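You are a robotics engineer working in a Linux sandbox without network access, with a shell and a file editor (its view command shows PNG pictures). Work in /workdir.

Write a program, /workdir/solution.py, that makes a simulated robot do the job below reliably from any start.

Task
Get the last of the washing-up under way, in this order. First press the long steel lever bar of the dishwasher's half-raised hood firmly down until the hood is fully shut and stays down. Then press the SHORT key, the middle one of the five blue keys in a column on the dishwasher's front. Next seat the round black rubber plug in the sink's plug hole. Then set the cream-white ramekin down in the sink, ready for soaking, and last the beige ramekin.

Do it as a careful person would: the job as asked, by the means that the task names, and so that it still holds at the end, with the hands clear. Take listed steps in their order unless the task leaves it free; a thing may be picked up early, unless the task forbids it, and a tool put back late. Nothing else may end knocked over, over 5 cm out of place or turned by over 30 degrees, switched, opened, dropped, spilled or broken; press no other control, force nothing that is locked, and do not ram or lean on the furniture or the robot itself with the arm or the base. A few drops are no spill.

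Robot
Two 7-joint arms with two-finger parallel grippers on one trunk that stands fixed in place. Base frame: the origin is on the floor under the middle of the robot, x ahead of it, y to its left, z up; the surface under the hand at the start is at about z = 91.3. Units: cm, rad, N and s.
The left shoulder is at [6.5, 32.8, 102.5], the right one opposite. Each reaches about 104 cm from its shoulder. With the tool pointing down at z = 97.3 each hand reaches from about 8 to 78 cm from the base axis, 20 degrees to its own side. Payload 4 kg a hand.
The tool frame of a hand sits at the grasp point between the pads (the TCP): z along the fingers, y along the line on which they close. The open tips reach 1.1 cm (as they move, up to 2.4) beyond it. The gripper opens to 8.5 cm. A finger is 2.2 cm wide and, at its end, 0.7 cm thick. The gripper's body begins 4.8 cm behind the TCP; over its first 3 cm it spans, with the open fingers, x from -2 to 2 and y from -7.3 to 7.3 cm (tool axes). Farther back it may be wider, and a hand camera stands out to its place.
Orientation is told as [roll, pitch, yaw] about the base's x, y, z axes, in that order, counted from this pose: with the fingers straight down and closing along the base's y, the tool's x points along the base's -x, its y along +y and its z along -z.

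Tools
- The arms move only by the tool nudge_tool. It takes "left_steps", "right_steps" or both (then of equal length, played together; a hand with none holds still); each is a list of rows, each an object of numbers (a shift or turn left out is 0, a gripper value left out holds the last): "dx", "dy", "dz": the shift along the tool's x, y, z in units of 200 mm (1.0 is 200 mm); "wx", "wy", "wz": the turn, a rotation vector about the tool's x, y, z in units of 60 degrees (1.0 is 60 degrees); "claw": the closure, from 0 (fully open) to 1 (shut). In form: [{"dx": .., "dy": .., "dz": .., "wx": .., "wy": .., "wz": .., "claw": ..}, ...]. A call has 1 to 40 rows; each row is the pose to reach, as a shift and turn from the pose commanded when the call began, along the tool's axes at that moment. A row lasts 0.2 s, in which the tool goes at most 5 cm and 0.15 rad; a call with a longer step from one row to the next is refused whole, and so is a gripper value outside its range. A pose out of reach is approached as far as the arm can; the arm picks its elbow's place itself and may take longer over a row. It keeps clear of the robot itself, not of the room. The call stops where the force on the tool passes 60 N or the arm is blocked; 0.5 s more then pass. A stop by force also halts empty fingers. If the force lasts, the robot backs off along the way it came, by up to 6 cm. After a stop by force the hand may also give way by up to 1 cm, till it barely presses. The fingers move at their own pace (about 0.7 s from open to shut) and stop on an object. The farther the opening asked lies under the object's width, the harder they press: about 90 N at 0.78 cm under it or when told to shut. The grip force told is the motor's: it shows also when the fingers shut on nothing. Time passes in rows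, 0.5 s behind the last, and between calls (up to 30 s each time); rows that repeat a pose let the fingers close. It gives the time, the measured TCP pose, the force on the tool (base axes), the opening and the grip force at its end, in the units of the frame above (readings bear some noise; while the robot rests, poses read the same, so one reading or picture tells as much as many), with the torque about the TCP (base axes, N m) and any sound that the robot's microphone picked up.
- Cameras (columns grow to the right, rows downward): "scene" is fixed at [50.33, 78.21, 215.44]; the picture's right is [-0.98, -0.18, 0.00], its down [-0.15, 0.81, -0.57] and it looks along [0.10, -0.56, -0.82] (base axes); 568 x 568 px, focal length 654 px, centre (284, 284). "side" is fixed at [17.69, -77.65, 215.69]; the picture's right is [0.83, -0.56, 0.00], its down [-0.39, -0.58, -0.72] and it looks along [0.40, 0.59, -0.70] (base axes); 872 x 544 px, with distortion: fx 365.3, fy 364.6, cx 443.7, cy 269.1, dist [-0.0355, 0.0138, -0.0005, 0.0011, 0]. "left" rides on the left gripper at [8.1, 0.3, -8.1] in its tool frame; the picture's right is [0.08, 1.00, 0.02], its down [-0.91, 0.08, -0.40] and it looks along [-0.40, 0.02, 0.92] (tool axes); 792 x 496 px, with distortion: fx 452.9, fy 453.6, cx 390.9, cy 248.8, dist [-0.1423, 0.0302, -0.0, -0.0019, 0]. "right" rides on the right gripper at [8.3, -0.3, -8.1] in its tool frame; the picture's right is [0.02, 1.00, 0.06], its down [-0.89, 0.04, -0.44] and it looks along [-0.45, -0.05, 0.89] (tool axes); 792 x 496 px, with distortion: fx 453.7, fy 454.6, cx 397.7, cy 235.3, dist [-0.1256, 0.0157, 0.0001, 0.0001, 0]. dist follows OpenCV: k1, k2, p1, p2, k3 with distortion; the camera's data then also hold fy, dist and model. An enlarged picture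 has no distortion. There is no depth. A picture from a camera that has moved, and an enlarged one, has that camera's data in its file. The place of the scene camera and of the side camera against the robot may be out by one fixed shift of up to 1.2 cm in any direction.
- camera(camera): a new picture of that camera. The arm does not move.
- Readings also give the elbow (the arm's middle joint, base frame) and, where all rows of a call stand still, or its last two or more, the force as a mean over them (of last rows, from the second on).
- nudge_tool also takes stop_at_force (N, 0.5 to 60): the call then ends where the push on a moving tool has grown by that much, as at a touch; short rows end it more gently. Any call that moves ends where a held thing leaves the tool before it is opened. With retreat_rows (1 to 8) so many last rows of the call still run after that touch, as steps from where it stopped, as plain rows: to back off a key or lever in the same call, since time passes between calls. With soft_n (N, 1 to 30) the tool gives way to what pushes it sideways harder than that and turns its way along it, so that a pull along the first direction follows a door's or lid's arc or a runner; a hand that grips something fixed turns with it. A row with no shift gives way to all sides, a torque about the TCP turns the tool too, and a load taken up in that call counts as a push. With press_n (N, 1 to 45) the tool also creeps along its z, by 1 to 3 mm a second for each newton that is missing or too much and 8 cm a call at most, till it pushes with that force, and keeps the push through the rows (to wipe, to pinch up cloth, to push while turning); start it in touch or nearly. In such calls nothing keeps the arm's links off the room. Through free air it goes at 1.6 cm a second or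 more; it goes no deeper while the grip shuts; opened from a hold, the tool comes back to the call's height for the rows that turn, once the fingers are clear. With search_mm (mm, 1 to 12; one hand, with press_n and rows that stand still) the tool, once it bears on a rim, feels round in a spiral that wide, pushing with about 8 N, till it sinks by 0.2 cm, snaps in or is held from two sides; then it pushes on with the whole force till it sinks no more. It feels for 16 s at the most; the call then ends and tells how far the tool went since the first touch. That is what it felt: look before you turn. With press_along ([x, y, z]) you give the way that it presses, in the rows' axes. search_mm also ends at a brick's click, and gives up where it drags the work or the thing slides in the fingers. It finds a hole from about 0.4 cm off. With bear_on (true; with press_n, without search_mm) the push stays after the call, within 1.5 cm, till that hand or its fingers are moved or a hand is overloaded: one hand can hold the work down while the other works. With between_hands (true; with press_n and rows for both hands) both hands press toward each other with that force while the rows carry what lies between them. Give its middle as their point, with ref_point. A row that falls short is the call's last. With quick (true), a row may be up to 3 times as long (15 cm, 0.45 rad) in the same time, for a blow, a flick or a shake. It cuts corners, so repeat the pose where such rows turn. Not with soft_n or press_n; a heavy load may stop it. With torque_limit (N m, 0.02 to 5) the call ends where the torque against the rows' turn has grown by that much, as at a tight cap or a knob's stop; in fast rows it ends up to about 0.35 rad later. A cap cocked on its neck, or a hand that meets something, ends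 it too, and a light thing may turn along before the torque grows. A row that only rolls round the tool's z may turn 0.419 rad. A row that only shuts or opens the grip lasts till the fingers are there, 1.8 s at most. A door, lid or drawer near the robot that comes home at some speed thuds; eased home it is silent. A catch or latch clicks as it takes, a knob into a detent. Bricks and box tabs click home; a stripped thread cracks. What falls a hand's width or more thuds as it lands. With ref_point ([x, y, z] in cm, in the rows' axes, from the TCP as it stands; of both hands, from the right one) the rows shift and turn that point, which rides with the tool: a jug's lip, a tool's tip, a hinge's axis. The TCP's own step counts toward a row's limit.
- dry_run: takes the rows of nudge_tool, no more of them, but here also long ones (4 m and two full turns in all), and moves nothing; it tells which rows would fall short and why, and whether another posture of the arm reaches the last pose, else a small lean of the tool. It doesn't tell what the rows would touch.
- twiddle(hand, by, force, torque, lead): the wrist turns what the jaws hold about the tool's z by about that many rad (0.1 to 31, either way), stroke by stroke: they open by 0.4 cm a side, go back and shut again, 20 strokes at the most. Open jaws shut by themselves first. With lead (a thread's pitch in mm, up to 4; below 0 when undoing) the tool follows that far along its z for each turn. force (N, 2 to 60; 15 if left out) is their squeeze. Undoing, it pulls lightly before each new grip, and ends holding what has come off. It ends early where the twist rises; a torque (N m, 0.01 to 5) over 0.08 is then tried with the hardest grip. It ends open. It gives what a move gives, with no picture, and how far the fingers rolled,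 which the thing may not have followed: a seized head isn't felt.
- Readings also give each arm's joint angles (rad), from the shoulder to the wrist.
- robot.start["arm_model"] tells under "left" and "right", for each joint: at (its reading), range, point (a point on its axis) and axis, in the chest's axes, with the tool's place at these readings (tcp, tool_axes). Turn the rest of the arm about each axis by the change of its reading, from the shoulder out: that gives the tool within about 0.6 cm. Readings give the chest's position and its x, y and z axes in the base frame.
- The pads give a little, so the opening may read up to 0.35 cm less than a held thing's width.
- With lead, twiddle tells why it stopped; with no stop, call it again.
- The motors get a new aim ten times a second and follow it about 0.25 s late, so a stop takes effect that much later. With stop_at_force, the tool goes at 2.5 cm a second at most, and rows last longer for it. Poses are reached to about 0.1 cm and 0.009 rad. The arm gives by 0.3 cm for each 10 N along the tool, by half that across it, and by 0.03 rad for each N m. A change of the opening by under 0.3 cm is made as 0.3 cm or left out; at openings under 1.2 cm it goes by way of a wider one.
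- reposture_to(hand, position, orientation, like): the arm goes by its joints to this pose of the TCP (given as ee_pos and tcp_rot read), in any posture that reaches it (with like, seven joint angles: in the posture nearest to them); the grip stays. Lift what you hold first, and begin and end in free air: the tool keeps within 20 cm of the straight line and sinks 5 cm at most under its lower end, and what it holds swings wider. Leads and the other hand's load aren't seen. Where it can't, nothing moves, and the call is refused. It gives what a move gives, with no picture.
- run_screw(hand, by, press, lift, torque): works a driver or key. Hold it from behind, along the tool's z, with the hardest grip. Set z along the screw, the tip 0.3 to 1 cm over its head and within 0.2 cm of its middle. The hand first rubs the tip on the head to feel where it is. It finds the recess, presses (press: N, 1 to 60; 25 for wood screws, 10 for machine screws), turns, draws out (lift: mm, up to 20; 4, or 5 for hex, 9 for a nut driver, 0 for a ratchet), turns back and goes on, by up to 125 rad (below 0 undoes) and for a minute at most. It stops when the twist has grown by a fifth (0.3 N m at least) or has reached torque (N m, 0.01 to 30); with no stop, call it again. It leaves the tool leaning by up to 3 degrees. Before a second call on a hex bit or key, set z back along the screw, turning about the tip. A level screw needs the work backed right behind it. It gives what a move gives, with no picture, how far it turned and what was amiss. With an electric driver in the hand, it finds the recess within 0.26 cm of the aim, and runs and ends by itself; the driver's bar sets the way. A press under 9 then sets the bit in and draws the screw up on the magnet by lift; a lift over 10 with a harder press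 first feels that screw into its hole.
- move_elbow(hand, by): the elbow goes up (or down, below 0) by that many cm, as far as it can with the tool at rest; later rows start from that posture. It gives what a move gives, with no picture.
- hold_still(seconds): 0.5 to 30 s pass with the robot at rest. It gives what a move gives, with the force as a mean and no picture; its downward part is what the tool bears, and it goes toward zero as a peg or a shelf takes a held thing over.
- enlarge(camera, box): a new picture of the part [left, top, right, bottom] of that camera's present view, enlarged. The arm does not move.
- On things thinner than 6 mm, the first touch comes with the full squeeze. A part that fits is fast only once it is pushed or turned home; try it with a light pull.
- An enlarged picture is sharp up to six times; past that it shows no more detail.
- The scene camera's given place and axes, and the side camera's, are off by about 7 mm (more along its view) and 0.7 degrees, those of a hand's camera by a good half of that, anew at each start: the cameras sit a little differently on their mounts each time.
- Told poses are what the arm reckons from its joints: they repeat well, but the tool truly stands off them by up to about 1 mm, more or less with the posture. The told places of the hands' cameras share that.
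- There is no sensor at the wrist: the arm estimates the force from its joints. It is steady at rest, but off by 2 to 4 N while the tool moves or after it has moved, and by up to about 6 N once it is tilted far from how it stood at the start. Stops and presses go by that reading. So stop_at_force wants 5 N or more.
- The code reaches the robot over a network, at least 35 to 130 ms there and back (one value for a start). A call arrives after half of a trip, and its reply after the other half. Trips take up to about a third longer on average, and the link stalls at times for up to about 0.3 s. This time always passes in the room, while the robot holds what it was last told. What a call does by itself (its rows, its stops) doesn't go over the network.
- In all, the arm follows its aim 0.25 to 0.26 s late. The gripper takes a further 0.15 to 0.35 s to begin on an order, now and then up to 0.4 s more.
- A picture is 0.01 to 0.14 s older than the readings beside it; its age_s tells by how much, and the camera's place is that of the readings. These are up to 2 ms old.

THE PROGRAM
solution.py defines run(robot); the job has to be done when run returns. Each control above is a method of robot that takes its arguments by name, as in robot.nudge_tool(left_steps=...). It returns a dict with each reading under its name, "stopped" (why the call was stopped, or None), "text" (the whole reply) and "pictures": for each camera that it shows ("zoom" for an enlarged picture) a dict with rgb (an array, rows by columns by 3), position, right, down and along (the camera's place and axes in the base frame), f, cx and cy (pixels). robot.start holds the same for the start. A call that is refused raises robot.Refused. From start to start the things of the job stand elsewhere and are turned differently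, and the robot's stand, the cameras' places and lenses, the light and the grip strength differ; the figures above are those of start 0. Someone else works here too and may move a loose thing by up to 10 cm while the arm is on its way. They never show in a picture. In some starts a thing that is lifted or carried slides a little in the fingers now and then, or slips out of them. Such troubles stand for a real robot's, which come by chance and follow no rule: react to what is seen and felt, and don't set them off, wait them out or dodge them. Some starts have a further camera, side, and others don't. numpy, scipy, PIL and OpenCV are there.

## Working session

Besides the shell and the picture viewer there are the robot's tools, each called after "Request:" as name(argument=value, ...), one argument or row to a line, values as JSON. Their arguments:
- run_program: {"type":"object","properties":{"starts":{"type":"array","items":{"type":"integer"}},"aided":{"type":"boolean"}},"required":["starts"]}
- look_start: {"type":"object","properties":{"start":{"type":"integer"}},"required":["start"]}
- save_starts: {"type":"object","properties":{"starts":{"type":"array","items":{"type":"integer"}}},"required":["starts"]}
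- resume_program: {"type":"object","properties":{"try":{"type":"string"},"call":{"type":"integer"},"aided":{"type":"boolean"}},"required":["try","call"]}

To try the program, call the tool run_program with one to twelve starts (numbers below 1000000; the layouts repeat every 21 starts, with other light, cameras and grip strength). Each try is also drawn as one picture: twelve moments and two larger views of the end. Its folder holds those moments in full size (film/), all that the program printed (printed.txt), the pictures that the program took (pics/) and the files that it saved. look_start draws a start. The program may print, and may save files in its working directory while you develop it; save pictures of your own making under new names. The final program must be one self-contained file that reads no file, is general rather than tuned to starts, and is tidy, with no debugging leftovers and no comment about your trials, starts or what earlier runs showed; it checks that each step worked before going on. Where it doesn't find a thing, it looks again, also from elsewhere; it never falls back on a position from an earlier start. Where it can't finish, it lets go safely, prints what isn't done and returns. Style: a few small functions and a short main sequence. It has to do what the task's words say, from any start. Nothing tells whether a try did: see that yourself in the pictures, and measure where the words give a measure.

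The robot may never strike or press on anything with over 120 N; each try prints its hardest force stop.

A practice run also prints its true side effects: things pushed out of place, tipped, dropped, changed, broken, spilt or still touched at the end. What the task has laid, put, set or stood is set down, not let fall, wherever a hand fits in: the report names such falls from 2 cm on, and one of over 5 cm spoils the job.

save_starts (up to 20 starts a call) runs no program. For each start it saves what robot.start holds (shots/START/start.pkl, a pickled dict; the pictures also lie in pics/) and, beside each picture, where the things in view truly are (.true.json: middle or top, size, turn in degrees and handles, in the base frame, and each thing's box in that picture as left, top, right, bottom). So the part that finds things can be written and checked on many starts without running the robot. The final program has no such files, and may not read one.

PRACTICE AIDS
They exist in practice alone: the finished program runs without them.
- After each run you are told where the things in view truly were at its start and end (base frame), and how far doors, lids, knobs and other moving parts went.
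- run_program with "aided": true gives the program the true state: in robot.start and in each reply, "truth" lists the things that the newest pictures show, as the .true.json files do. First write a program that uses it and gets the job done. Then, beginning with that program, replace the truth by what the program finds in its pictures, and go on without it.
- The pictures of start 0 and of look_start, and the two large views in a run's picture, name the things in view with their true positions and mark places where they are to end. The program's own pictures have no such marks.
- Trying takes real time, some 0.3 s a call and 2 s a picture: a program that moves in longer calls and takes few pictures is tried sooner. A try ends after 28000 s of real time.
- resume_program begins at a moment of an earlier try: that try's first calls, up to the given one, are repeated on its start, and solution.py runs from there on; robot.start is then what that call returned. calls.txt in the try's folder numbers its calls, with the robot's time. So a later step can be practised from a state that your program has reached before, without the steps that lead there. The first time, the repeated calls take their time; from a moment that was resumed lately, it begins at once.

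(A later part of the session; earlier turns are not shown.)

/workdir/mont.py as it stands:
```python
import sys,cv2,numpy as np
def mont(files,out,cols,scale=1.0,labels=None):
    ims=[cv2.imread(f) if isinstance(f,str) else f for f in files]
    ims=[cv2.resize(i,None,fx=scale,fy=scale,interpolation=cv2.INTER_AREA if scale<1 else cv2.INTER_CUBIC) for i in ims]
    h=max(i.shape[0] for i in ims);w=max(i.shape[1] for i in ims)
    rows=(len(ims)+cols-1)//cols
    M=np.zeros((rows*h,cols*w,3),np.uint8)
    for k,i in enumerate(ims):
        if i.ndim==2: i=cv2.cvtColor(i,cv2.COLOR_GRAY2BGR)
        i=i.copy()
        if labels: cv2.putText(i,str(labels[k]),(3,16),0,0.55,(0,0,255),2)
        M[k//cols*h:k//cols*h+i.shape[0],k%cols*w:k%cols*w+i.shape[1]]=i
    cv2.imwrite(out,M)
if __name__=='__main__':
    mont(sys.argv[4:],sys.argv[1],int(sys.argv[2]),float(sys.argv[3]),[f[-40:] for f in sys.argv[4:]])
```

```bash
cd /workdir && cat dev/main.py
```

```text
"""Shut the dishwasher's hood, press its SHORT key, plug the sink and set two ramekins in it.

Places are in cm in the room frame: the base frame, turned about z so that x points at the wall.
"""
import copy
from collections import namedtuple
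from itertools import combinations, product

import cv2
import numpy as np
from numpy.linalg import norm
from scipy import ndimage, optimize, signal
from scipy.spatial.transform import Rotation as Rot

AHEAD, LEFT, UP = np.eye(3)
TOOL_DOWN = np.diag([-1.0, 1.0, -1.0])
SHUT_TIPS = 2.3  # how far the shut fingers reach beyond the TCP
WRIST = 31.0  # how far the wrist lies behind the TCP
HAND_CORNERS = np.array([(10.5, 0, -8), (0, 7.3, -6), (0, -7.3, -6)])  # camera and knuckles, tool axes
MOUNT_PLAY = np.array([0.35, 0.35, 0.6, 0.006, 0.006, 0.006])  # of a hand camera, cm and rad
ELBOW_OUT = [1.4, -1.65, 2.45, 2.2, -1.1, 0.5, 1.7]  # left arm, hand level
ELBOW_UP = [0.0, 0.2, 0.0, 1.5, 0.0, 1.1, 0.0]  # right arm, reaching down

BASIN = np.array([19.0, 22.0])  # half the room that the basin leaves round the plug hole
WRIST_LANE = np.array([-4.0, -12.0])  # from the plug hole: clear of rim, cloth and spout
LAY_BYS = [(25, -22, 0), (25.5, -18, 0), (22, -27, 0), (16, -28, 0), (8, -29, 0)]  # counter round the basin's far corner

# edge: height of its round outline; hold: height of the grip; depth: of the grip, beyond the TCP
Thing = namedtuple("Thing", "name edge hold depth claw widths score")
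PLUG = Thing("plug", 0.3, 2.3, 1.6, 0.5, (1.4, 2.9), 0.5)
WHITE = Thing("cream-white ramekin", 3.0, 2.45, 0.0, 0.0, (5.5, 8.0), 0.63)
BEIGE = WHITE._replace(name="beige ramekin")
Sight = namedtuple("Sight", "thing score centre radius eye")


class Trouble(Exception):
    """A step cannot be done."""


# ---------------------------------------------------------------- geometry

def unit(v):
    return v / norm(v, axis=-1, keepdims=True)


def aim(heading, tilt, roll=180):
    """Tool axes, in degrees: tilted from straight down towards a heading; at roll 180 the camera is on top."""
    return Rot.from_euler("zyz", [roll, -tilt, heading], degrees=True).as_matrix() @ TOOL_DOWN


def level_grid(centre, reach, step):
    ticks = np.arange(-round(reach / step), round(reach / step) + 1) * step
    x, y = np.meshgrid(ticks, ticks)
    return centre + np.stack([x, y, 0 * x], -1)


def polar_grid(reach, step):
    grid = level_grid(0, reach, step)
    return norm(grid, axis=-1), np.arctan2(grid[..., 1], grid[..., 0])


def level_ring(radius, count):
    turn = np.arange(count) * 2 * np.pi / count
    return radius * np.stack([np.cos(turn), np.sin(turn), 0 * turn], -1)


def meet(eyes, rays):
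    """The point nearest to some rays, and how far the worst of them misses it."""
    across = np.array([np.eye(3) - np.outer(ray, ray) for ray in rays])
    point = np.linalg.lstsq(across.sum(0), np.einsum("nij,nj->i", across, eyes), rcond=None)[0]
    return point, max(norm(a @ (point - eye)) for a, eye in zip(across, eyes))


# ---------------------------------------------------------------- cameras and arms

class View:
    """A picture with its camera's model."""

    def __init__(self, picture, room):
        self.rgb = np.asarray(picture["rgb"], np.float32)
        self.grey = self.rgb.mean(axis=2)
        self.rgb = self.rgb / np.median((self.rgb + 1) / (self.grey[..., None] + 1), axis=(0, 1))
        self.eye = room @ picture["position"]
        self.axes = np.array([picture["right"], picture["down"], picture["along"]]) @ room.T
        self.focal = np.array([picture["f"], picture.get("fy", picture["f"])])
        self.centre = np.array([picture["cx"], picture["cy"]])
        self.dist = np.array(picture.get("dist", np.zeros(5)), float)

    def remounted(self, mount):
        """This view, with the camera shifted and turned on its bracket."""
        view = copy.copy(self)
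        view.eye = self.eye + mount[:3] @ self.axes
        view.axes = Rot.from_rotvec(mount[3:]).as_matrix() @ self.axes
        return view

    def pixels(self, points):
        local = (points - self.eye) @ self.axes.T
        x, y = (local[..., i] / np.maximum(local[..., 2], 0.01) for i in (0, 1))
        k1, k2, p1, p2 = self.dist[:4]
        r2 = x * x + y * y
        gain = 1 + k1 * r2 + k2 * r2 * r2 + 2 * (p1 * y + p2 * x)
        bent = np.stack([x * gain + p2 * r2, y * gain + p1 * r2], -1)
        return np.where(r2[..., None] < 2.5, bent * self.focal + self.centre, -9)

    def rays(self, pixels):
        flat = ((np.asarray(pixels, float) - self.centre) / self.focal).reshape(-1, 1, 2)
        flat = cv2.undistortPoints(flat, np.eye(3), self.dist)[:, 0]
        return unit(np.c_[flat, np.ones(len(flat))] @ self.axes).squeeze()

    def sample(self, image, points):
        """The image at a grid of points, NaN where they are out of view."""
        where = self.pixels(points).astype(np.float32)
        return cv2.remap(image, where, None, cv2.INTER_LINEAR, borderValue=(np.nan,) * 3)


class Hand:
    """One arm with its gripper and camera."""

    def __init__(self, robot, side, room):
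        self.robot, self.side, self.room = robot, side, room
        self.shoulder = room @ (6.5, 32.8 if side == "left" else -32.8, 102.5)
        self.mount = np.zeros(6)
        self.read(robot.start)

    def read(self, reply):
        self.pos = self.room @ reply[self.side + "_ee_pos"]
        self.rot = self.room @ Rot.from_euler("xyz", reply[self.side + "_tcp_rot"]).as_matrix() @ TOOL_DOWN
        self.width = reply[self.side + "_grip_width"]
        return reply

    def play(self, rows, **options):
        return self.read(self.robot.nudge_tool(**{self.side + "_steps": rows}, **options))

    def move(self, pos, rot=None, step=3.5, **options):
        """Go straight to a pose, by step cm a row."""
        shift = self.rot.T @ (pos - self.pos)
        turn = np.zeros(3) if rot is None else Rot.from_matrix(self.rot.T @ rot).as_rotvec()
        count = min(40, int(max(norm(shift) / step, norm(turn) / 0.12)) + 1)
        whole = np.r_[shift / 20, turn / np.radians(60)]
        keys = ("dx", "dy", "dz", "wx", "wy", "wz")
        return self.play([dict(zip(keys, (whole * (k + 1) / count).tolist())) for k in range(count)], **options)

    def back_off(self, by):
        self.move(self.pos - by * self.rot[:, 2], step=1.5)

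    def grip(self, claw):
        self.play([{"claw": claw}] * 2)

    def reposture(self, pos, rot, like):
        angles = Rot.from_matrix(self.room.T @ rot @ TOOL_DOWN).as_euler("xyz")
        self.read(self.robot.reposture_to(hand=self.side, position=(self.room.T @ pos).tolist(),
                                          orientation=angles.tolist(), like=like))

    def raise_elbow(self):
        self.read(self.robot.move_elbow(hand=self.side, by=30))

    def look(self):
        self.read(self.robot.hold_still(seconds=0.5))
        return View(self.robot.camera(camera=self.side)["pictures"][self.side], self.room).remounted(self.mount)

    def tour(self, origin, poses):
        """Yield a view from each of some poses (offset from the origin, tool axes)."""
        for offset, rot in poses:
            self.move(origin + offset, rot)
            yield self.look()


# ---------------------------------------------------------------- seeing

def room_axes(pictures):
    """The turn from the base frame to the room frame, voted by the level edges in the pictures."""
    yaws = np.radians(np.arange(-90, 0, 0.1))
    votes = np.zeros_like(yaws)
    for picture in pictures.values():
        view = View(picture, np.eye(3))
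        lines = cv2.createLineSegmentDetector().detect(view.grey.astype(np.uint8))[0][:, 0]
        normal = np.cross(view.rays(lines[:, :2]), view.rays(lines[:, 2:]))
        weight = norm(normal[:, :2], axis=1) * (abs(unit(normal)[:, 2]) > 0.05)
        askew = np.sin(2 * (yaws[:, None] - np.arctan2(normal[:, 1], normal[:, 0])))
        votes += np.exp(-(askew / 0.06) ** 2) @ weight
    return Rot.from_euler("z", -yaws[votes.argmax()]).as_matrix()


def middle_key(view):
    """The pixel of the middle one of five blue keys with white outlines, or None."""
    red, blue = view.rgb[..., 0], view.rgb[..., 2]
    is_blue = blue > 1.35 * red + 8
    for margin in (0, 8, -8, 20, 35):
        light = (red > cv2.GaussianBlur(red, None, 3) + margin).astype(np.uint8)
        keys = []
        for outline in cv2.findContours(light, cv2.RETR_LIST, cv2.CHAIN_APPROX_SIMPLE)[0]:
            area = cv2.contourArea(outline, oriented=True)
            centre, sides, _ = cv2.minAreaRect(outline)
            x, y, w, h = cv2.boundingRect(outline)
            oblong = area > max(150, 0.6 * np.prod(sides)) and 1.3 < max(sides) / min(sides) < 3.5
            if oblong and is_blue[y:y + h, x:x + w].mean() > 0.4:
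                keys.append([*centre, max(sides)])
        keys = np.reshape(keys, (-1, 3))
        for key in keys:
            column = keys[(abs(keys[:, 2] / key[2] - 1) < 0.25) & (norm(keys - key, axis=1) < 3.3 * key[2])]
            if len(column) == 5 and norm(column.mean(0) - key) < 0.25 * key[2]:
                return key[:2]
    return None


def plug_hole(view, near):
    """The pixel of the plug hole's star of six dark slots, or None."""
    for reach, step in ((35, 0.25), (5, 0.05)):
        grid = level_grid(near, reach, step)
        grey = np.minimum(np.nan_to_num(view.sample(view.grey, grid)) + 12, 255)
        dark = np.clip(1 - grey / cv2.medianBlur(grey.astype(np.uint8), int(6.5 / step) | 1), 0, 0.5)
        radius, angle = polar_grid(2.4, step)
        slots = (radius > 0.8) & (radius < 2.3)
        star = abs(signal.fftconvolve(dark, slots * np.exp(6j * angle) / slots.sum(), "same"))
        if star.max() < 0.07:
            return None
        near = grid.reshape(-1, 3)[star.argmax()]
    return view.pixels(near)


def fix(name, views, finder, enough=None):
    """Place a fixed mark from the views that show it; gives also how the camera sits on its bracket."""
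    seen = []
    for view in views:
        pixel = finder(view)
        if pixel is not None:
            seen.append((view, pixel))
        if len(seen) == enough:
            break
    if len(seen) < 2:
        raise Trouble(f"the {name} was not found")

    def misses(x):
        moved = [(view.remounted(x[3:] * MOUNT_PLAY), pixel) for view, pixel in seen]
        gaps = [np.cross(view.rays(pixel), x[:3] - view.eye) for view, pixel in moved]
        return np.r_[np.ravel(gaps) / 0.05, x[3:]]

    rough = meet([view.eye for view, _ in seen], [view.rays(pixel) for view, pixel in seen])[0]
    best = optimize.least_squares(misses, np.r_[rough, np.zeros(6)], loss="soft_l1", f_scale=2).x
    return best[:3], best[3:] * MOUNT_PLAY


def lever_bar(views, near, reach):
    """The axis of a level bar whose two edges show in all the views, within reach (x, z) of near; or None."""
    x, z, radius = np.meshgrid(near[0] + np.arange(-reach[0], reach[0], 0.1),
                               near[2] + np.arange(-reach[1], reach[1], 0.1), np.arange(1.0, 1.5, 0.07))
    pitch, sideways = np.meshgrid(np.radians(np.arange(-85, 85, 0.1)), np.linspace(-0.3, 0.35, 120))
    score = 0
    for view in views:
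        fan = view.eye + np.stack([np.cos(pitch), sideways, np.sin(pitch)], -1)
        slope = abs(np.nan_to_num(ndimage.gaussian_filter(view.sample(view.grey, fan), 2, order=(0, 1))))
        edges = np.log((slope / (slope + 1)).mean(axis=0) + 0.02)
        sight = (x - view.eye[0]) + 1j * (z - view.eye[2])
        for side in (-1, 1):
            score = score + np.interp(np.angle(sight) + side * radius / abs(sight), pitch[0], edges)
    if np.exp(score.max() / (2 * len(views))) < 0.5:
        return None
    return np.array([x.flat[score.argmax()], near[1], z.flat[score.argmax()]])


def thing_by_colour(view, centre, radius, shaded):
    """What a circle's colours make it; in the basin's shade a ramekin is no lighter than the steel."""
    rings = view.sample(view.rgb, centre + np.multiply.outer([0.8, 1.25], level_ring(radius, 60)))
    if np.isnan(rings).mean() > 0.25:
        return None
    colour = np.nanmedian(rings[0], axis=0)
    inside, outside = colour.mean(), np.nanmedian(rings[1])
    if inside > (0.5 * outside if shaded else max(80, 1.05 * np.median(view.grey))):
        return BEIGE if colour[0] > 1.21 * colour[2] else WHITE
    return PLUG if inside < 0.85 * outside else None


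def round_things(view, near, reach, shaded=False):
    """What shows as a circle of a plug's or a ramekin's size on the level of near, clearest first."""
    step = 0.08 if reach < 15 else 0.13
    grid = level_grid(near, reach + 4, step)
    dy, dx = np.gradient(cv2.GaussianBlur(view.sample(np.log(view.grey + 10), grid), None, 0.1 / step), step)
    slope = np.nan_to_num(dx + 1j * dy)
    edges = slope ** 2 / (abs(slope) ** 2 + 0.04)
    radius, angle = polar_grid(4.6, step)
    sizes = np.arange(2.9, 4.15, 0.1)
    rings = [np.exp(-((radius - size) / 0.2) ** 2 - 2j * angle).astype(np.complex64) for size in sizes]
    scores = np.array([signal.fftconvolve(edges, ring / abs(ring).sum(), "same").real for ring in rings])
    best = scores.max(axis=0)
    peaks = (best == ndimage.maximum_filter(best, int(4 / step))) & (best > PLUG.score)
    sights = [Sight(thing_by_colour(view, centre, size, shaded), score, centre, size, view.eye)
              for score, centre, size in zip(best[peaks], grid[peaks], sizes[scores.argmax(axis=0)[peaks]])]
    return sorted((s for s in sights if s.thing and s.score > s.thing.score), key=lambda s: -s.score)


def spot(view, thing, near, reach, shaded):
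    """Where a thing stands on the surface through near, or None."""
    for sight in round_things(view, near + thing.edge * UP, reach, shaded):
        if sight.thing is thing and 3.15 < sight.radius < 4.05:
            return sight.centre - thing.edge * UP
    return None


def counter_things(views, near):
    """The counter's height, and where the things stand on it that show in two of the views."""
    for lift in (3, -3, 9):
        sights = [s for view in views for s in round_things(view, near + lift * UP, 33)]
        feet = []
        for a, b in sorted(combinations(sights, 2), key=lambda pair: pair[0].score * pair[1].score):
            rays = unit(np.array([a.centre - a.eye, b.centre - b.eye]))
            point, miss = meet([a.eye, b.eye], rays)
            if a.thing is b.thing and miss < 0.3 and rays[0] @ rays[1] < 0.97 and norm(point - a.centre) < 8:
                feet.append((a.thing, point - a.thing.edge * UP))
        if feet:
            height = np.median([foot[2] for _, foot in feet])
            return height, {thing: np.r_[foot[:2], height] for thing, foot in feet if abs(foot[2] - height) < 1.5}
    raise Trouble("neither the plug nor a ramekin was found")


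# ---------------------------------------------------------------- the dishwasher

def find_key(hand):
    """Find the SHORT key; rolling the camera round it tells how the camera sits."""
    hand.move(hand.shoulder + hand.room @ (20.5, 15, -4.5))
    poses = [((22, 34, -26), aim(10, 80, -90)), ((23, 36, -12), aim(5, 60, -90))]
    poses += [((16, y, z), aim(10, 75, -90)) for y, z in ((44, -16), (44, -28), (24, -28), (24, -16))]
    hand.reposture(hand.shoulder + poses[0][0], poses[0][1], ELBOW_OUT)
    key = fix("SHORT key", hand.tour(hand.shoulder, poses), middle_key, enough=2)[0]
    rounds = [(24, aim(5, 75, -10)), (14, aim(0, 80, 70)), (14, aim(5, 55, -40)), (14, aim(5, 85, -90)),
              (26, aim(5, 80, -90))]
    key, hand.mount = fix("SHORT key", hand.tour(key, [(-far * rot[:, 2], rot) for far, rot in rounds]), middle_key)
    return key


def press_bar_down(hand, bar, rot):
    """Take the bar and push it down along its arc; true if it came to a hard stop."""
    hand.move(bar - 8 * rot[:, 2], rot)
    hand.move(bar - 0.5 * rot[:, 2], stop_at_force=15)
    hand.grip(1.0)
    way, home = -UP, False
    for _ in range(12):
        if home or not 1.5 < hand.width < 4:
            break
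        before = hand.pos
        home = bool(hand.move(before + 10 * way, step=0.3, soft_n=8, stop_at_force=48)["stopped"])
        way = unit(hand.pos - before - 0.01 * UP)
    home = home and hand.width > 1.5
    hand.grip(0.0)
    return home


def shut_hood(hand, key):
    hand.reposture(key + (-30, 12, 25), aim(15, 80, -90), ELBOW_OUT)
    bar = None
    for side in (12, 22):
        if bar is None:
            poses = [((-29, side, z), aim(20, tilt, -90)) for z, tilt in ((58, 108), (73, 100), (86, 90))]
            bar = lever_bar(list(hand.tour(key, poses)), key + (-13, 8, 78), (10, 32))
    for _ in range(3):
        if bar is None:
            raise Trouble("the hood's bar was not found")
        home = press_bar_down(hand, bar, aim(20, np.interp(bar[2] - key[2], (40, 80), (55, 82)), -90))
        left_at = hand.pos + 0.5 * hand.rot[:, 2]
        hand.back_off(10)
        poses = [((-12, 0, 14), aim(15, 55, -90)), ((-14, 0, 0), aim(15, 70, -90))]
        bar = lever_bar(list(hand.tour(left_at, poses)), left_at + (-3, 0, 8), (7, 14))
        if home and bar is not None and abs(bar[2] - left_at[2]) < 1.5:
            return
    raise Trouble("the hood does not stay shut")


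def press_key(hand, key):
    rot = aim(5, 85, -90)
    touch = key - SHUT_TIPS * rot[:, 2]
    hand.move(key + (-26, 8, 25), aim(10, 70, -90))
    hand.reposture(key + (-20, 4, 10), aim(10, 75, -90), ELBOW_OUT)
    hand.grip(1.0)
    hand.move(touch - 3 * AHEAD, rot)
    hand.move(touch - 1.5 * AHEAD, rot, stop_at_force=10)
    on_target = norm((hand.pos - touch)[1:]) < 0.4
    pushes = (hand.move(touch + 2.5 * AHEAD, step=0.12, stop_at_force=force) for force in (12, 12, 12))
    clicked = on_target and any("click" in str(push.get("heard")) for push in pushes)
    hand.back_off(6)
    hand.move(key + (-22, 6, 10), aim(10, 70, -90))
    if not clicked:
        raise Trouble("the SHORT key did not click")


# ---------------------------------------------------------------- the sink

class Sink:
    """The plug hole, the counter's height and where the loose things were last seen."""

    def __init__(self, hand):
        self.hand = hand
        start = hand.pos
        poses = [(offset, aim(25, 0, 0)) for offset in ((0, 0, 0), (10, -3, 0), (10, -13, 0), (6, 7, 0))]
        near = start + (20, 15, -50)
        hole = fix("plug hole", hand.tour(start, poses), lambda view: plug_hole(view, near), enough=2)[0]
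        self.above = np.r_[hole[:2], start[2]]
        views = list(hand.tour(self.above, [((-6, -12, -10), aim(10, 5, 0)), ((8, -24, -3), aim(0, 25, 0)),
                                            ((-9, -25, 1), aim(0, 10, 0)), ((-21, -23, 3), aim(20, 2, 0))]))
        poses = [((-12, -20, 4), aim(30, 25)), ((-6, -10, -10), aim(50, 46)), ((-3, -8, -10), aim(65, 10)),
                 ((0, -2, hole[2] + 18 - start[2]), aim(70, 28))]
        hand.reposture(self.above + poses[0][0], poses[0][1], ELBOW_UP)
        views += hand.tour(self.above, poses)
        self.hole, hand.mount = fix("plug hole", views, lambda view: plug_hole(view, hole))
        self.counter, self.places = counter_things([view.remounted(hand.mount) for view in views[1:5]],
                                                   self.above + (3, -25, -21.5))
        for thing in (PLUG, WHITE, BEIGE):
            if thing not in self.places:
                self.places[thing] = self.search(thing)
        self.feel_counter()

    def feel_counter(self):
        """Take the counter's exact height by a light touch on a free spot."""
        hand, rot = self.hand, aim(12, 30)
        tip = rot @ (-1.1, 0, SHUT_TIPS)
        place = self.lay_by(None)
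        self.travel(place - tip + 5 * UP, rot)
        hand.grip(1.0)
        hand.move(place - tip + 1.5 * UP, stop_at_force=8)
        touched = hand.move(place - tip - 2 * UP, step=0.1, stop_at_force=6)["stopped"]
        felt = (hand.pos + tip)[2]
        if touched and abs(felt - self.counter) < 1.4:
            self.counter = felt
            self.places = {thing: np.r_[place[:2], felt] for thing, place in self.places.items()}
        hand.move(hand.pos + 6 * UP, step=1.5)

    def lay_by(self, thing):
        """A spot on the counter that the other things leave free."""
        spots = np.r_[self.hole[:2], self.counter] + LAY_BYS
        return max(spots, key=lambda place: min(10, self.clearance(thing, [place])))

    def in_basin(self, point):
        return point[2] < self.counter - 3

    def behind_basin(self, point):
        """Whether a place is among the tap and the pipes."""
        offset = point - self.hole
        return offset[0] > 26.5 or offset[0] > 21 and offset[1] > -17

    def others(self, thing):
        return [place for other, place in self.places.items() if other is not thing]

    def clearance(self, thing, points):
        return min((norm(point - place) for point in points for place in self.others(thing)), default=99)

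    def cramp(self, place, rot):
        """How badly the hand fits into the basin at this pose."""
        offset = place - self.hole
        beyond = abs(offset + HAND_CORNERS @ rot.T)[:, :2] - BASIN
        return norm((offset - WRIST * rot[:, 2])[:2] - WRIST_LANE) + 5 * max(0, beyond.max())

    def approach(self, thing):
        """The heading and tilt from which to take a thing."""
        place = self.places[thing]
        offset = place - self.hole
        if thing is PLUG and self.behind_basin(place):
            return np.degrees(np.arctan2(offset[1] + 21.5, 29)), np.interp(offset[1], (-21, -16), (58, 76))

        def crowding(heading):
            finger = 5 * aim(heading, 0)[:, 1]
            return 20 * max(0, 6 - self.clearance(thing, [place + finger, place - finger]))

        if self.in_basin(place):
            options = product(range(-10, 101, 10), range(0, 31, 5))
            return min(options, key=lambda o: self.cramp(place, aim(*o)) + crowding(o[0]))
        tilt = np.clip(norm((place - self.hand.shoulder)[:2]) - 33, 0, 32)
        return min((12, 35, -15, 60, -40, 85), key=crowding), tilt

    def goal(self, thing, heading, tilt):
        """Where to set a thing down, and with which heading."""
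        if thing is not PLUG:
            options = product(self.hole + level_ring(11.5, 24), range(20, 81, 10))
            return min(options, key=lambda o: self.cramp(o[0], aim(o[1], tilt))
                       + 20 * max(0, 13 - self.clearance(thing, [o[0]])))
        if tilt < 40:
            return self.hole, 70
        return self.lay_by(thing), heading

    def route(self, pos, rot):
        """The poses that lead to a pose above the rim and above what stands on the counter."""
        hand = self.hand
        if norm((pos - hand.pos)[:2]) < 4 and np.trace(hand.rot.T @ rot) > 2.8:
            return [(pos, rot)]
        over = [np.r_[p[:2], max(p[2], self.counter + 8)] for p in (hand.pos, pos)]
        rise = [(over[0], hand.rot)] if over[0][2] > hand.pos[2] + 1 else []
        return rise + [(over[1], rot)] + ([(pos, rot)] if over[1][2] > pos[2] else [])

    def travel(self, pos, rot, thing=None):
        """Go to a pose with the elbow high; false if the thing in hand is lost on the way."""
        hand = self.hand
        for point, axes in self.route(pos, rot):
            far = norm(point - hand.pos) > 8
            hand.move(point, axes, step=2.5)
            if thing and not self.holds(thing):
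                return False
            if far:
                hand.raise_elbow()
        return True

    def holds(self, thing):
        return thing.widths[0] < self.hand.width < thing.widths[1]

    def search(self, thing):
        """Look over the counter and into the basin for a thing."""
        poses = [((2, -24, 0), aim(10, 35)), ((10, -22, -4), aim(10, 55)), ((-14, -24, 4), aim(20, 22)),
                 ((0, -6, -8), aim(60, 28)), ((10, -32, 2), aim(0, 40))]
        for offset, rot in poses:
            self.travel(self.above + offset, rot)
            view = self.hand.look()
            for near, reach in ((np.r_[self.hole[:2] + (3, -20), self.counter], 36), (self.hole, 22)):
                place = spot(view, thing, near, reach, self.in_basin(near))
                if place is not None and self.in_basin(place) == all(abs(place - self.hole)[:2] < BASIN):
                    return place
        raise Trouble(f"the {thing.name} was not found")

    def hover(self, thing):
        """Stand off a thing till it shows where it is expected; gives the hand's heading and tilt."""
        for _ in range(6):
            if thing not in self.places:
                self.places[thing] = self.search(thing)
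            angles = self.approach(thing)
            rot = aim(*angles)
            expected = self.places.pop(thing)
            self.travel(expected + 3 * UP - 10 * rot[:, 2], rot)
            place = spot(self.hand.look(), thing, expected, 12, self.in_basin(expected))
            if place is not None:
                self.places[thing] = place
                if norm(place - expected) < 1.5:
                    return angles
        raise Trouble(f"the {thing.name} could not be placed from close by")

    def take(self, thing, rot):
        """Grip a thing and lift it; true if it is in the hand."""
        hand = self.hand
        hold = self.places[thing] + thing.hold * UP - thing.depth * rot[:, 2]
        hand.grip(thing.claw)
        hand.move(hold - 5 * rot[:, 2], rot, step=2)
        hand.move(hold, rot, step=0.35, stop_at_force=9)
        if norm(hand.pos - hold) < 0.6:
            hand.grip(1.0)
            if self.holds(thing):
                hand.move(hand.pos + 5 * (UP if rot[2, 2] < -0.7 else -rot[:, 2]), step=0.8)
                return self.holds(thing)
        return False

    def set_down(self, thing, place, rot):
        """Carry the thing in hand to a place and lower it till it stands; true if it got there."""
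        hand = self.hand
        hold = place + thing.hold * UP - thing.depth * rot[:, 2]
        if not self.in_basin(place):
            hand.move(hold + 1.5 * UP, rot, step=1)
        elif not self.travel(hold + 3.5 * UP, rot, thing):
            return False
        hand.move(hold - 1.5 * UP, rot, step=0.15, stop_at_force=7)
        if thing is PLUG and self.in_basin(place):
            hand.move(hand.pos - 1.5 * UP, step=0.1, stop_at_force=25)
        return self.holds(thing)

    def put_in(self, thing):
        """Bring a thing to its place in the basin, and see that it is there."""
        goal = None
        for _ in range(8):
            heading, tilt = self.hover(thing)
            if goal is not None and norm(self.places[thing] - goal) < (0.45 if thing is PLUG else 3):
                return
            goal = None
            if self.take(thing, aim(heading, tilt)):
                place, heading = self.goal(thing, heading, tilt)
                if self.set_down(thing, place, aim(heading, tilt)):
                    self.places[thing] = place
                    goal = place if self.in_basin(place) else None
                else:
                    del self.places[thing]
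            self.hand.grip(thing.claw)
            self.hand.back_off(6)
        raise Trouble(f"the {thing.name} could not be set in its place")

    def leave(self):
        self.travel(self.above + (-10, -18, 0), aim(30, 20))


def run(robot):
    to_do = ["shut the hood", "press the SHORT key", "seat the plug",
             "set the cream-white ramekin in the sink", "set the beige ramekin in the sink"]
    room = room_axes(robot.start["pictures"])
    left, right = Hand(robot, "left", room), Hand(robot, "right", room)
    try:
        key = find_key(left)
        for step in (shut_hood, press_key):
            step(left, key)
            to_do.pop(0)
        sink = Sink(right)
        for thing in (PLUG, WHITE, BEIGE):
            sink.put_in(thing)
            to_do.pop(0)
        sink.leave()
    except (Trouble, robot.Refused) as trouble:
        print(f"Stopped: {trouble}. Not done: {'; '.join(to_do)}.")
```

```bash
cd /workdir && cat dev/harness.py && cat lg.py && cat ed.py && cat tr.py && ls runs
```

```text
# ---- development wrapper
np.set_printoptions(precision=2,suppress=True,linewidth=250)
def _log(*a): print(*a,file=open('log.txt','a'))
def _short(x):
    if isinstance(x,Thing):return x.name
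    if isinstance(x,Sight):return '%s %.2f %s r%.1f'%(x.thing and x.thing.name,x.score,x.centre,x.radius)
    if isinstance(x,dict):return {_short(k):_short(v) for k,v in x.items()}
    if isinstance(x,(list,tuple)):return '('+', '.join(str(_short(y)) for y in x)+')'
    if isinstance(x,float):return '%.2f'%x
    return str(x)
def _wrap(f):
    def g(*a,**k):
        r=f(*a,**k);_log('>>',f.__name__,*[_short(x) for x in a if isinstance(x,(str,Thing))],'->',_short(r));return r
    return g
for _n in 'fix lever_bar round_things counter_things press_bar_down middle_key plug_hole'.split():globals()[_n]=_wrap(globals()[_n])
for _n in 'search hover take set_down goal'.split():setattr(Sink,_n,_wrap(getattr(Sink,_n)))
_tbc=thing_by_colour
def thing_by_colour(view,centre,radius,shaded):
    r=_tbc(view,centre,radius,shaded);g=np.nanmedian(view.sample(view.rgb, centre + np.multiply.outer([0.8, 1.25], level_ring(radius, 60))),axis=1)
    _log('  colour',r and r.name,shaded,centre,'r%.1f in %.0f out %.0f med %.0f r/b %.2f'%(radius,g[0].mean(),g[1].mean(),np.median(view.grey),g[0,0]/g[0,2]));return r
class _Robot:
    def __init__(s,r):s.r=r;s.start=r.start;s.Refused=r.Refused;s.room=room_axes(r.start['pictures']);s.n=0;_log('room',s.room[0].tolist())
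    def __getattr__(s,n):
        def f(**k):
            r=getattr(s.r,n)(**k);h=k.get('hand') or ('left' if 'left_steps' in k else 'right');s.n+=1
            if n not in('hold_still','camera'):
                ex={a[:50]:str(b)[:90] for a,b in r.items() if not a.startswith(('left_','right_','chest','stop','left joints','right joints')) and a not in('text','pictures','truth','clock') and not(n=='move_elbow' and 'out of reach' in a)}
                _log(s.n,n[:6],h[0],r['clock'],s.room@r[h+'_ee_pos'],'F',(s.room@r[h+'_ft_force']).round(),'w',r[h+'_grip_width'],'q',np.round(r[h+'_joint angles'],1),'el',(s.room@r[h+'_elbow']).round(),'STOP '+r['stopped'][11:90] if r['stopped'] else '',ex or '')
            elif n=='camera':_log(s.n,'camera')
            return r
        return f
_run=run
def run(robot):_run(_Robot(robot))
# print a run's log with places relative to the true plug hole
import sys,re,ast,glob,numpy as np
from tr import truth
def lines(d):
    L=open(d+'/log.txt').read().splitlines();r=ast.literal_eval(L[0][5:]);R=np.array([r,[-r[1],r[0],0],[0,0,1]]);o=R@truth(int(d.split('start')[-1].split('_')[0]))['hole']
    def f(m):
        x=np.array(m.group(2).split(),float)
        return m.group(0) if len(x)!=3 or m.group(1)=='F ' else m.group(1)+('[%.0f %.0f %.0f]' if m.group(1)=='l ' else '[%.2f %.2f %.2f]')%tuple(x-o)
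    return [re.sub(' +',' ',re.sub(r'(..)\[([-\d. ]+)\]',f,l)) for l in L[1:]]
if __name__=='__main__':print('\n'.join(lines(sorted(glob.glob('runs/*'+sys.argv[1]))[-1])))
def edit(*pairs,f='/workdir/dev/main.py'):
    s=open(f).read()
    for a,b in zip(pairs[::2],pairs[1::2]):
        if isinstance(a,tuple):
            i=s.index(a[0]);j=s.index(a[1],i+1);s=s[:i]+b+s[j:]
        else:
            assert s.count(a)==1,(s.count(a),a);s=s.replace(a,b)
    open(f,'w').write(s)
import json,pickle,numpy as np
def truth(s):
    t=json.load(open(f'/workdir/shots/{s%21}/pics/000_scene.true.json'))['things']
    g=lambda n:[x for x in t if x['name']==n]
    h=g('hood handle')[0];k=g('short wash key')[0];p=g('sink plug')[0];o=g('plug hole')[0]
    d=np.array(o['top'])-np.array(h['handles'][0])
    return dict(t=t,h=h,key=np.array(k['handles'][0]),kax=np.array(k['axis']),plug=np.array(p['centre']),hole=np.array(o['top']),ram=[np.array(r['centre']) for r in g('ramekin')],ang=np.arctan2(d[1],d[0]))
if __name__=='__main__':
  np.set_printoptions(precision=1,suppress=True,linewidth=200)
  off=np.mean([np.arctan2(truth(s)['kax'][1],truth(s)['kax'][0])-truth(s)['ang'] for s in range(21)]);print(off)
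  for s in range(21):
    T=truth(s);a=T['ang']+off
    R=np.array([[np.cos(a),np.sin(a),0],[-np.sin(a),np.cos(a),0],[0,0,1]])
    f=lambda p:R@(np.array(p)-T['hole'])
    if s<2: print('key',f(T['key']),'h',f(T['h']['handles'][0]),f(T['h']['handles'][1]),'piv',f(T['h']['pivot']),'c',f(T['h']['centre']))
    print(s,round(np.degrees(a),1),'base',f([0,0,0]),'Rsh',f([6.5,-32.8,102.5]),'Lsh',f([6.5,32.8,102.5]),'plug',f(T['plug']),[f(r) for r in T['ram']])
    print('      ',[(x['name'],f(x['centre']).round(0).tolist(),x.get('size')) for x in T['t'] if x['name'] not in('hood handle','short wash key','sink plug','plug hole','sink','ramekin','microfibre cloth','scouring sponge')])
  print([x for x in truth(1)['t'] if x['name'] in('spray tap spout','drain key','long wash key')])
003_start11
004_start10
005_start10
006_start21
006_start22
006_start29
006_start31
006_start34
006_start36
007_start23
007_start31
008_start31
008_start32
008_start34
008_start36
```

```bash
cd /workdir && python3 lg.py 008_start31 | sed 's/ q .* el/ el/' | sed -n '/counter_things/,$p' | cut -c1-170 | head -70; ls runs/008_start31/pics | tail -50 | grep png | tr '\n' ' '
```

```text
>> counter_things -> (91.32, {'beige ramekin': '[5.99 -28.14 29.42]', 'cream-white ramekin': '[-6.22 -28.06 29.42]'})
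89 nudge_ r 156.9 [0.51 -2.05 37.38] F [-1. 1. -1.] w 8.53 el [-26 -33 78] 
90 move_e r 157.7 [0.53 -2.04 37.33] F [-0. 1. -0.] w 8.53 el [-26 -33 79] 
91 nudge_ r 160.5 [2.73 -24.15 51.11] F [-1. 1. 1.] w 8.53 el [-41 -43 83] 
92 move_e r 161.3 [2.74 -24.07 51.05] F [-1. 1. 1.] w 8.53 el [-41 -43 83] 
94 camera
 colour beige ramekin False [6.12 -28.59 29.72] r3.7 in 131 out 102 med 83 r/b 1.53
 colour plug False [31.34 -13.12 29.72] r3.6 in 36 out 97 med 83 r/b 0.92
>> round_things -> (beige ramekin 0.91 [6.12 -28.59 29.72] r3.7, plug 0.71 [31.34 -13.12 29.72] r3.6)
>> search plug -> [31.34 -13.12 29.42]
95 nudge_ r 166.2 [24.81 -22.02 37.53] F [-1. 0. 2.] w 8.53 el [-19 -32 74] 
96 move_e r 167.0 [24.80 -22.05 37.47] F [-1. 0. 1.] w 8.53 el [-19 -32 74] 
97 nudge_ r 167.9 [24.78 -22.02 36.98] F [-1. 1. 0.] w 8.53 el [-19 -32 74] 
98 nudge_ r 169.9 [24.75 -22.06 36.93] F [-0. 0. 0.] w 0.0 el [-19 -32 74] 
99 nudge_ r 171.8 [24.80 -22.07 33.48] F [-2. 1. 2.] w 0.0 el [-18 -32 74] 
100 nudge_ r 177.5 [24.81 -22.13 31.63] F [-1. 1. 2.] w 0.0 el [-17 -32 73] STOP row 25 (right hand): the force on the tool changed by as much as was asked; the 
101 nudge_ r 179.0 [24.78 -22.04 37.63] F [0. 1. 0.] w 0.0 el [-19 -32 74] 
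102 nudge_ r 181.4 [22.06 -15.78 37.08] F [-1. 1. 2.] w 0.0 el [-21 -24 72] 
103 nudge_ r 182.3 [22.08 -15.90 34.48] F [-1. 0. 1.] w 0.0 el [-19 -23 71] 
105 camera
>> round_things -> ()
106 nudge_ r 185.2 [22.03 -15.92 37.00] F [-1. -1. 2.] w 0.0 el [-21 -24 72] 
107 nudge_ r 188.9 [2.74 -24.07 51.20] F [-0. -0. 1.] w 0.0 el [-44 -36 82] 
108 move_e r 190.4 [2.76 -24.07 51.18] F [-1. 1. 2.] w 0.0 el [-43 -40 83] 
110 camera
 colour cream-white ramekin False [-0.25 -31.32 29.39] r3.3 in 112 out 39 med 82 r/b 0.98
 colour beige ramekin False [6.38 -28.72 29.39] r3.6 in 150 out 101 med 82 r/b 1.48
 colour plug False [31.34 -13.12 29.39] r3.6 in 37 out 96 med 82 r/b 0.93
>> round_things -> (beige ramekin 0.84 [6.38 -28.72 29.39] r3.6, plug 0.72 [31.34 -13.12 29.39] r3.6)
>> search plug -> [31.34 -13.12 29.09]
111 nudge_ r 196.3 [21.93 -15.93 36.94] F [-3. 1. 2.] w 0.0 el [-9 -45 68] 
112 move_e r 198.0 [21.89 -15.87 36.93] F [-1. -0. 1.] w 0.0 el [-15 -36 72] 
113 nudge_ r 198.7 [22.02 -15.88 34.63] F [-2. 1. 2.] w 0.0 el [-12 -37 70] 
115 camera
>> round_things -> ()
116 nudge_ r 200.9 [22.03 -15.82 37.22] F [ 0. -0. 1.] w 0.0 el [-13 -40 71] 
117 nudge_ r 204.7 [2.67 -24.00 50.97] F [0. 0. 1.] w 0.0 el [-42 -40 82] 
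118 move_e r 205.5 [2.68 -24.05 50.96] F [0. 1. 2.] w 0.0 el [-42 -40 83] 
120 camera
 colour cream-white ramekin False [-0.25 -31.45 29.39] r3.4 in 113 out 36 med 81 r/b 0.99
 colour beige ramekin False [6.38 -28.59 29.39] r3.6 in 146 out 98 med 81 r/b 1.46
 colour plug False [31.34 -13.12 29.39] r3.6 in 36 out 96 med 81 r/b 0.93
>> round_things -> (beige ramekin 0.84 [6.38 -28.59 29.39] r3.6, plug 0.68 [31.34 -13.12 29.39] r3.6)
>> search plug -> [31.34 -13.12 29.09]
121 nudge_ r 210.6 [22.03 -15.77 37.21] F [-2. 2. 0.] w 0.0 el [-9 -45 68] 
122 move_e r 212.8 [21.99 -15.87 37.11] F [-2. 0. 2.] w 0.0 el [-17 -31 73] 
123 nudge_ r 213.9 [22.01 -15.77 34.47] F [-1. -2. 0.] w 0.0 el [-14 -33 71] 
125 camera
>> round_things -> ()
126 nudge_ r 216.2 [22.02 -15.73 37.14] F [-0. 0. 1.] w 0.0 el [-15 -36 72] 
127 nudge_ r 220.1 [2.68 -24.08 51.06] F [-2. 1. 1.] w 0.0 el [-42 -40 82] 
128 move_e r 221.0 [2.71 -24.10 51.03] F [-1. 1. 1.] w 0.0 el [-42 -40 83] 
130 camera
 colour cream-white ramekin False [-0.25 -31.32 29.39] r3.4 in 111 out 42 med 81 r/b 0.98
 colour beige ramekin False [6.25 -28.72 29.39] r3.6 in 146 out 99 med 81 r/b 1.43
 colour plug False [31.34 -13.12 29.39] r3.6 in 35 out 95 med 81 r/b 0.93
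>> round_things -> (beige ramekin 0.85 [6.25 -28.72 29.39] r3.6, plug 0.72 [31.34 -13.12 29.39] r3.6)
>> search plug -> [31.34 -13.12 29.09]
131 nudge_ r 226.1 [21.99 -15.70 37.13] F [-0. 1. 0.] w 0.0 el [-10 -44 69] 
132 move_e r 228.2 [21.98 -15.84 37.05] F [-1. 1. 0.] w 0.0 el [-17 -32 73] 
133 nudge_ r 229.2 [21.97 -15.78 34.52] F [-1. 1. 1.] w 0.0 el [-14 -33 71] 
135 camera
>> round_things -> ()
136 nudge_ r 231.4 [22.02 -15.78 37.08] F [-1. -0. 0.] w 0.0 el [-15 -36 72] 
137 nudge_ r 235.4 [2.67 -24.10 51.05] F [-2. 1. 1.] w 0.0 el [-42 -40 82] 
138 move_e r 236.2 [2.66 -24.09 51.05] F [-2. 1. 1.] w 0.0 el [-42 -40 82] 
140 camera
 colour cream-white ramekin False [-0.25 -31.45 29.39] r3.4 in 106 out 34 med 76 r/b 0.99
 colour beige ramekin False [6.38 -28.72 29.39] r3.6 in 144 out 95 med 76 r/b 1.48
 colour plug False [31.34 -13.12 29.39] r3.6 in 34 out 90 med 76 r/b 0.91
040_left.png 061_left.png 064_left.png 078_right.png 082_right.png 085_right.png 088_right.png 092_right.png 095_right.png 100_right.png 103_right.png 107_right.png 110_right.png 117_right.png 130_right.png 136_right.png 142_right.png 147_right.png 153_right.png 159_right.png 164_right.png 170_right.png 175_right.png 181_right.png 186_right.png 
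```

```bash
cd /workdir && python3 mont.py v/a.png 2 1.0 runs/008_start31/pics/117_right.png runs/008_start31/pics/130_right.png $(ls runs/008_start32/pics/*.png | tail -2); python3 lg.py 008_start32 | sed 's/ q .* el/ el/' | sed -n '/counter_things/,$p' | cut -c1-170 | head -30
```

```text
>> counter_things -> (90.92, {'beige ramekin': '[3.65 -28.35 28.82]', 'cream-white ramekin': '[-10.05 -28.22 28.82]'})
89 nudge_ r 159.4 [-0.07 -2.10 36.87] F [ 0. -1. -1.] w 8.52 el [-27 -35 76] 
90 move_e r 160.3 [-0.05 -2.10 36.81] F [ 0. -1. -1.] w 8.52 el [-27 -35 76] 
91 nudge_ r 163.1 [2.07 -24.13 50.83] F [2. 0. 0.] w 8.52 el [-43 -42 82] 
92 move_e r 164.0 [2.08 -24.15 50.85] F [ 2. 0. -0.] w 8.52 el [-43 -42 82] 
94 camera
 colour beige ramekin False [3.66 -28.77 29.12] r3.8 in 101 out 73 med 70 r/b 1.73
 colour plug False [27.71 -11.74 29.12] r3.7 in 30 out 88 med 70 r/b 0.87
>> round_things -> (beige ramekin 0.92 [3.66 -28.77 29.12] r3.8, plug 0.83 [27.71 -11.74 29.12] r3.7)
>> search plug -> [27.71 -11.74 28.82]
95 nudge_ r 168.5 [24.89 -22.03 36.73] F [-0. -1. -0.] w 8.52 el [-20 -34 70] 
96 move_e r 169.3 [24.83 -22.03 36.79] F [-0. -0. -1.] w 8.52 el [-20 -34 70] 
97 nudge_ r 170.2 [24.87 -22.09 36.45] F [ 0. -1. 0.] w 8.52 el [-20 -34 70] 
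98 nudge_ r 172.2 [24.87 -22.03 36.37] F [-1. -0. -0.] w 0.0 el [-20 -34 70] 
99 nudge_ r 174.2 [24.79 -22.20 32.86] F [1. 0. 0.] w 0.0 el [-19 -34 70] 
100 nudge_ r 178.5 [24.79 -22.12 31.48] F [ 1. -0. 3.] w 0.0 el [-19 -34 69] STOP row 19 (right hand): the force on the tool changed by as much as was asked; the 
101 nudge_ r 179.9 [24.87 -22.12 37.46] F [ 1. 1. -0.] w 0.0 el [-20 -34 70] 
102 nudge_ r 182.3 [18.45 -14.84 36.93] F [ 2. -2. -0.] w 0.0 el [-27 -26 71] 
103 move_e r 183.6 [18.49 -14.85 36.92] F [ 2. -1. -1.] w 0.0 el [-25 -29 72] 
104 nudge_ r 184.6 [18.53 -14.82 34.33] F [ 2. -1. 1.] w 0.0 el [-23 -28 70] 
106 camera
>> round_things -> ()
107 nudge_ r 186.9 [18.49 -14.83 36.99] F [ 2. -1. -1.] w 0.0 el [-25 -29 72] 
108 nudge_ r 189.7 [1.98 -24.15 50.77] F [-0. -1. -1.] w 0.0 el [-46 -36 82] 
109 move_e r 191.2 [2.01 -24.15 50.77] F [ 0. -2. -1.] w 0.0 el [-45 -38 82] 
111 camera
 colour beige ramekin False [3.79 -28.77 29.24] r3.6 in 111 out 70 med 68 r/b 1.65
 colour plug False [27.58 -11.74 29.24] r3.6 in 29 out 86 med 68 r/b 0.88
>> round_things -> (plug 0.83 [27.58 -11.74 29.24] r3.6, beige ramekin 0.70 [3.79 -28.77 29.24] r3.6)
>> search plug -> [27.58 -11.74 28.94]
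```

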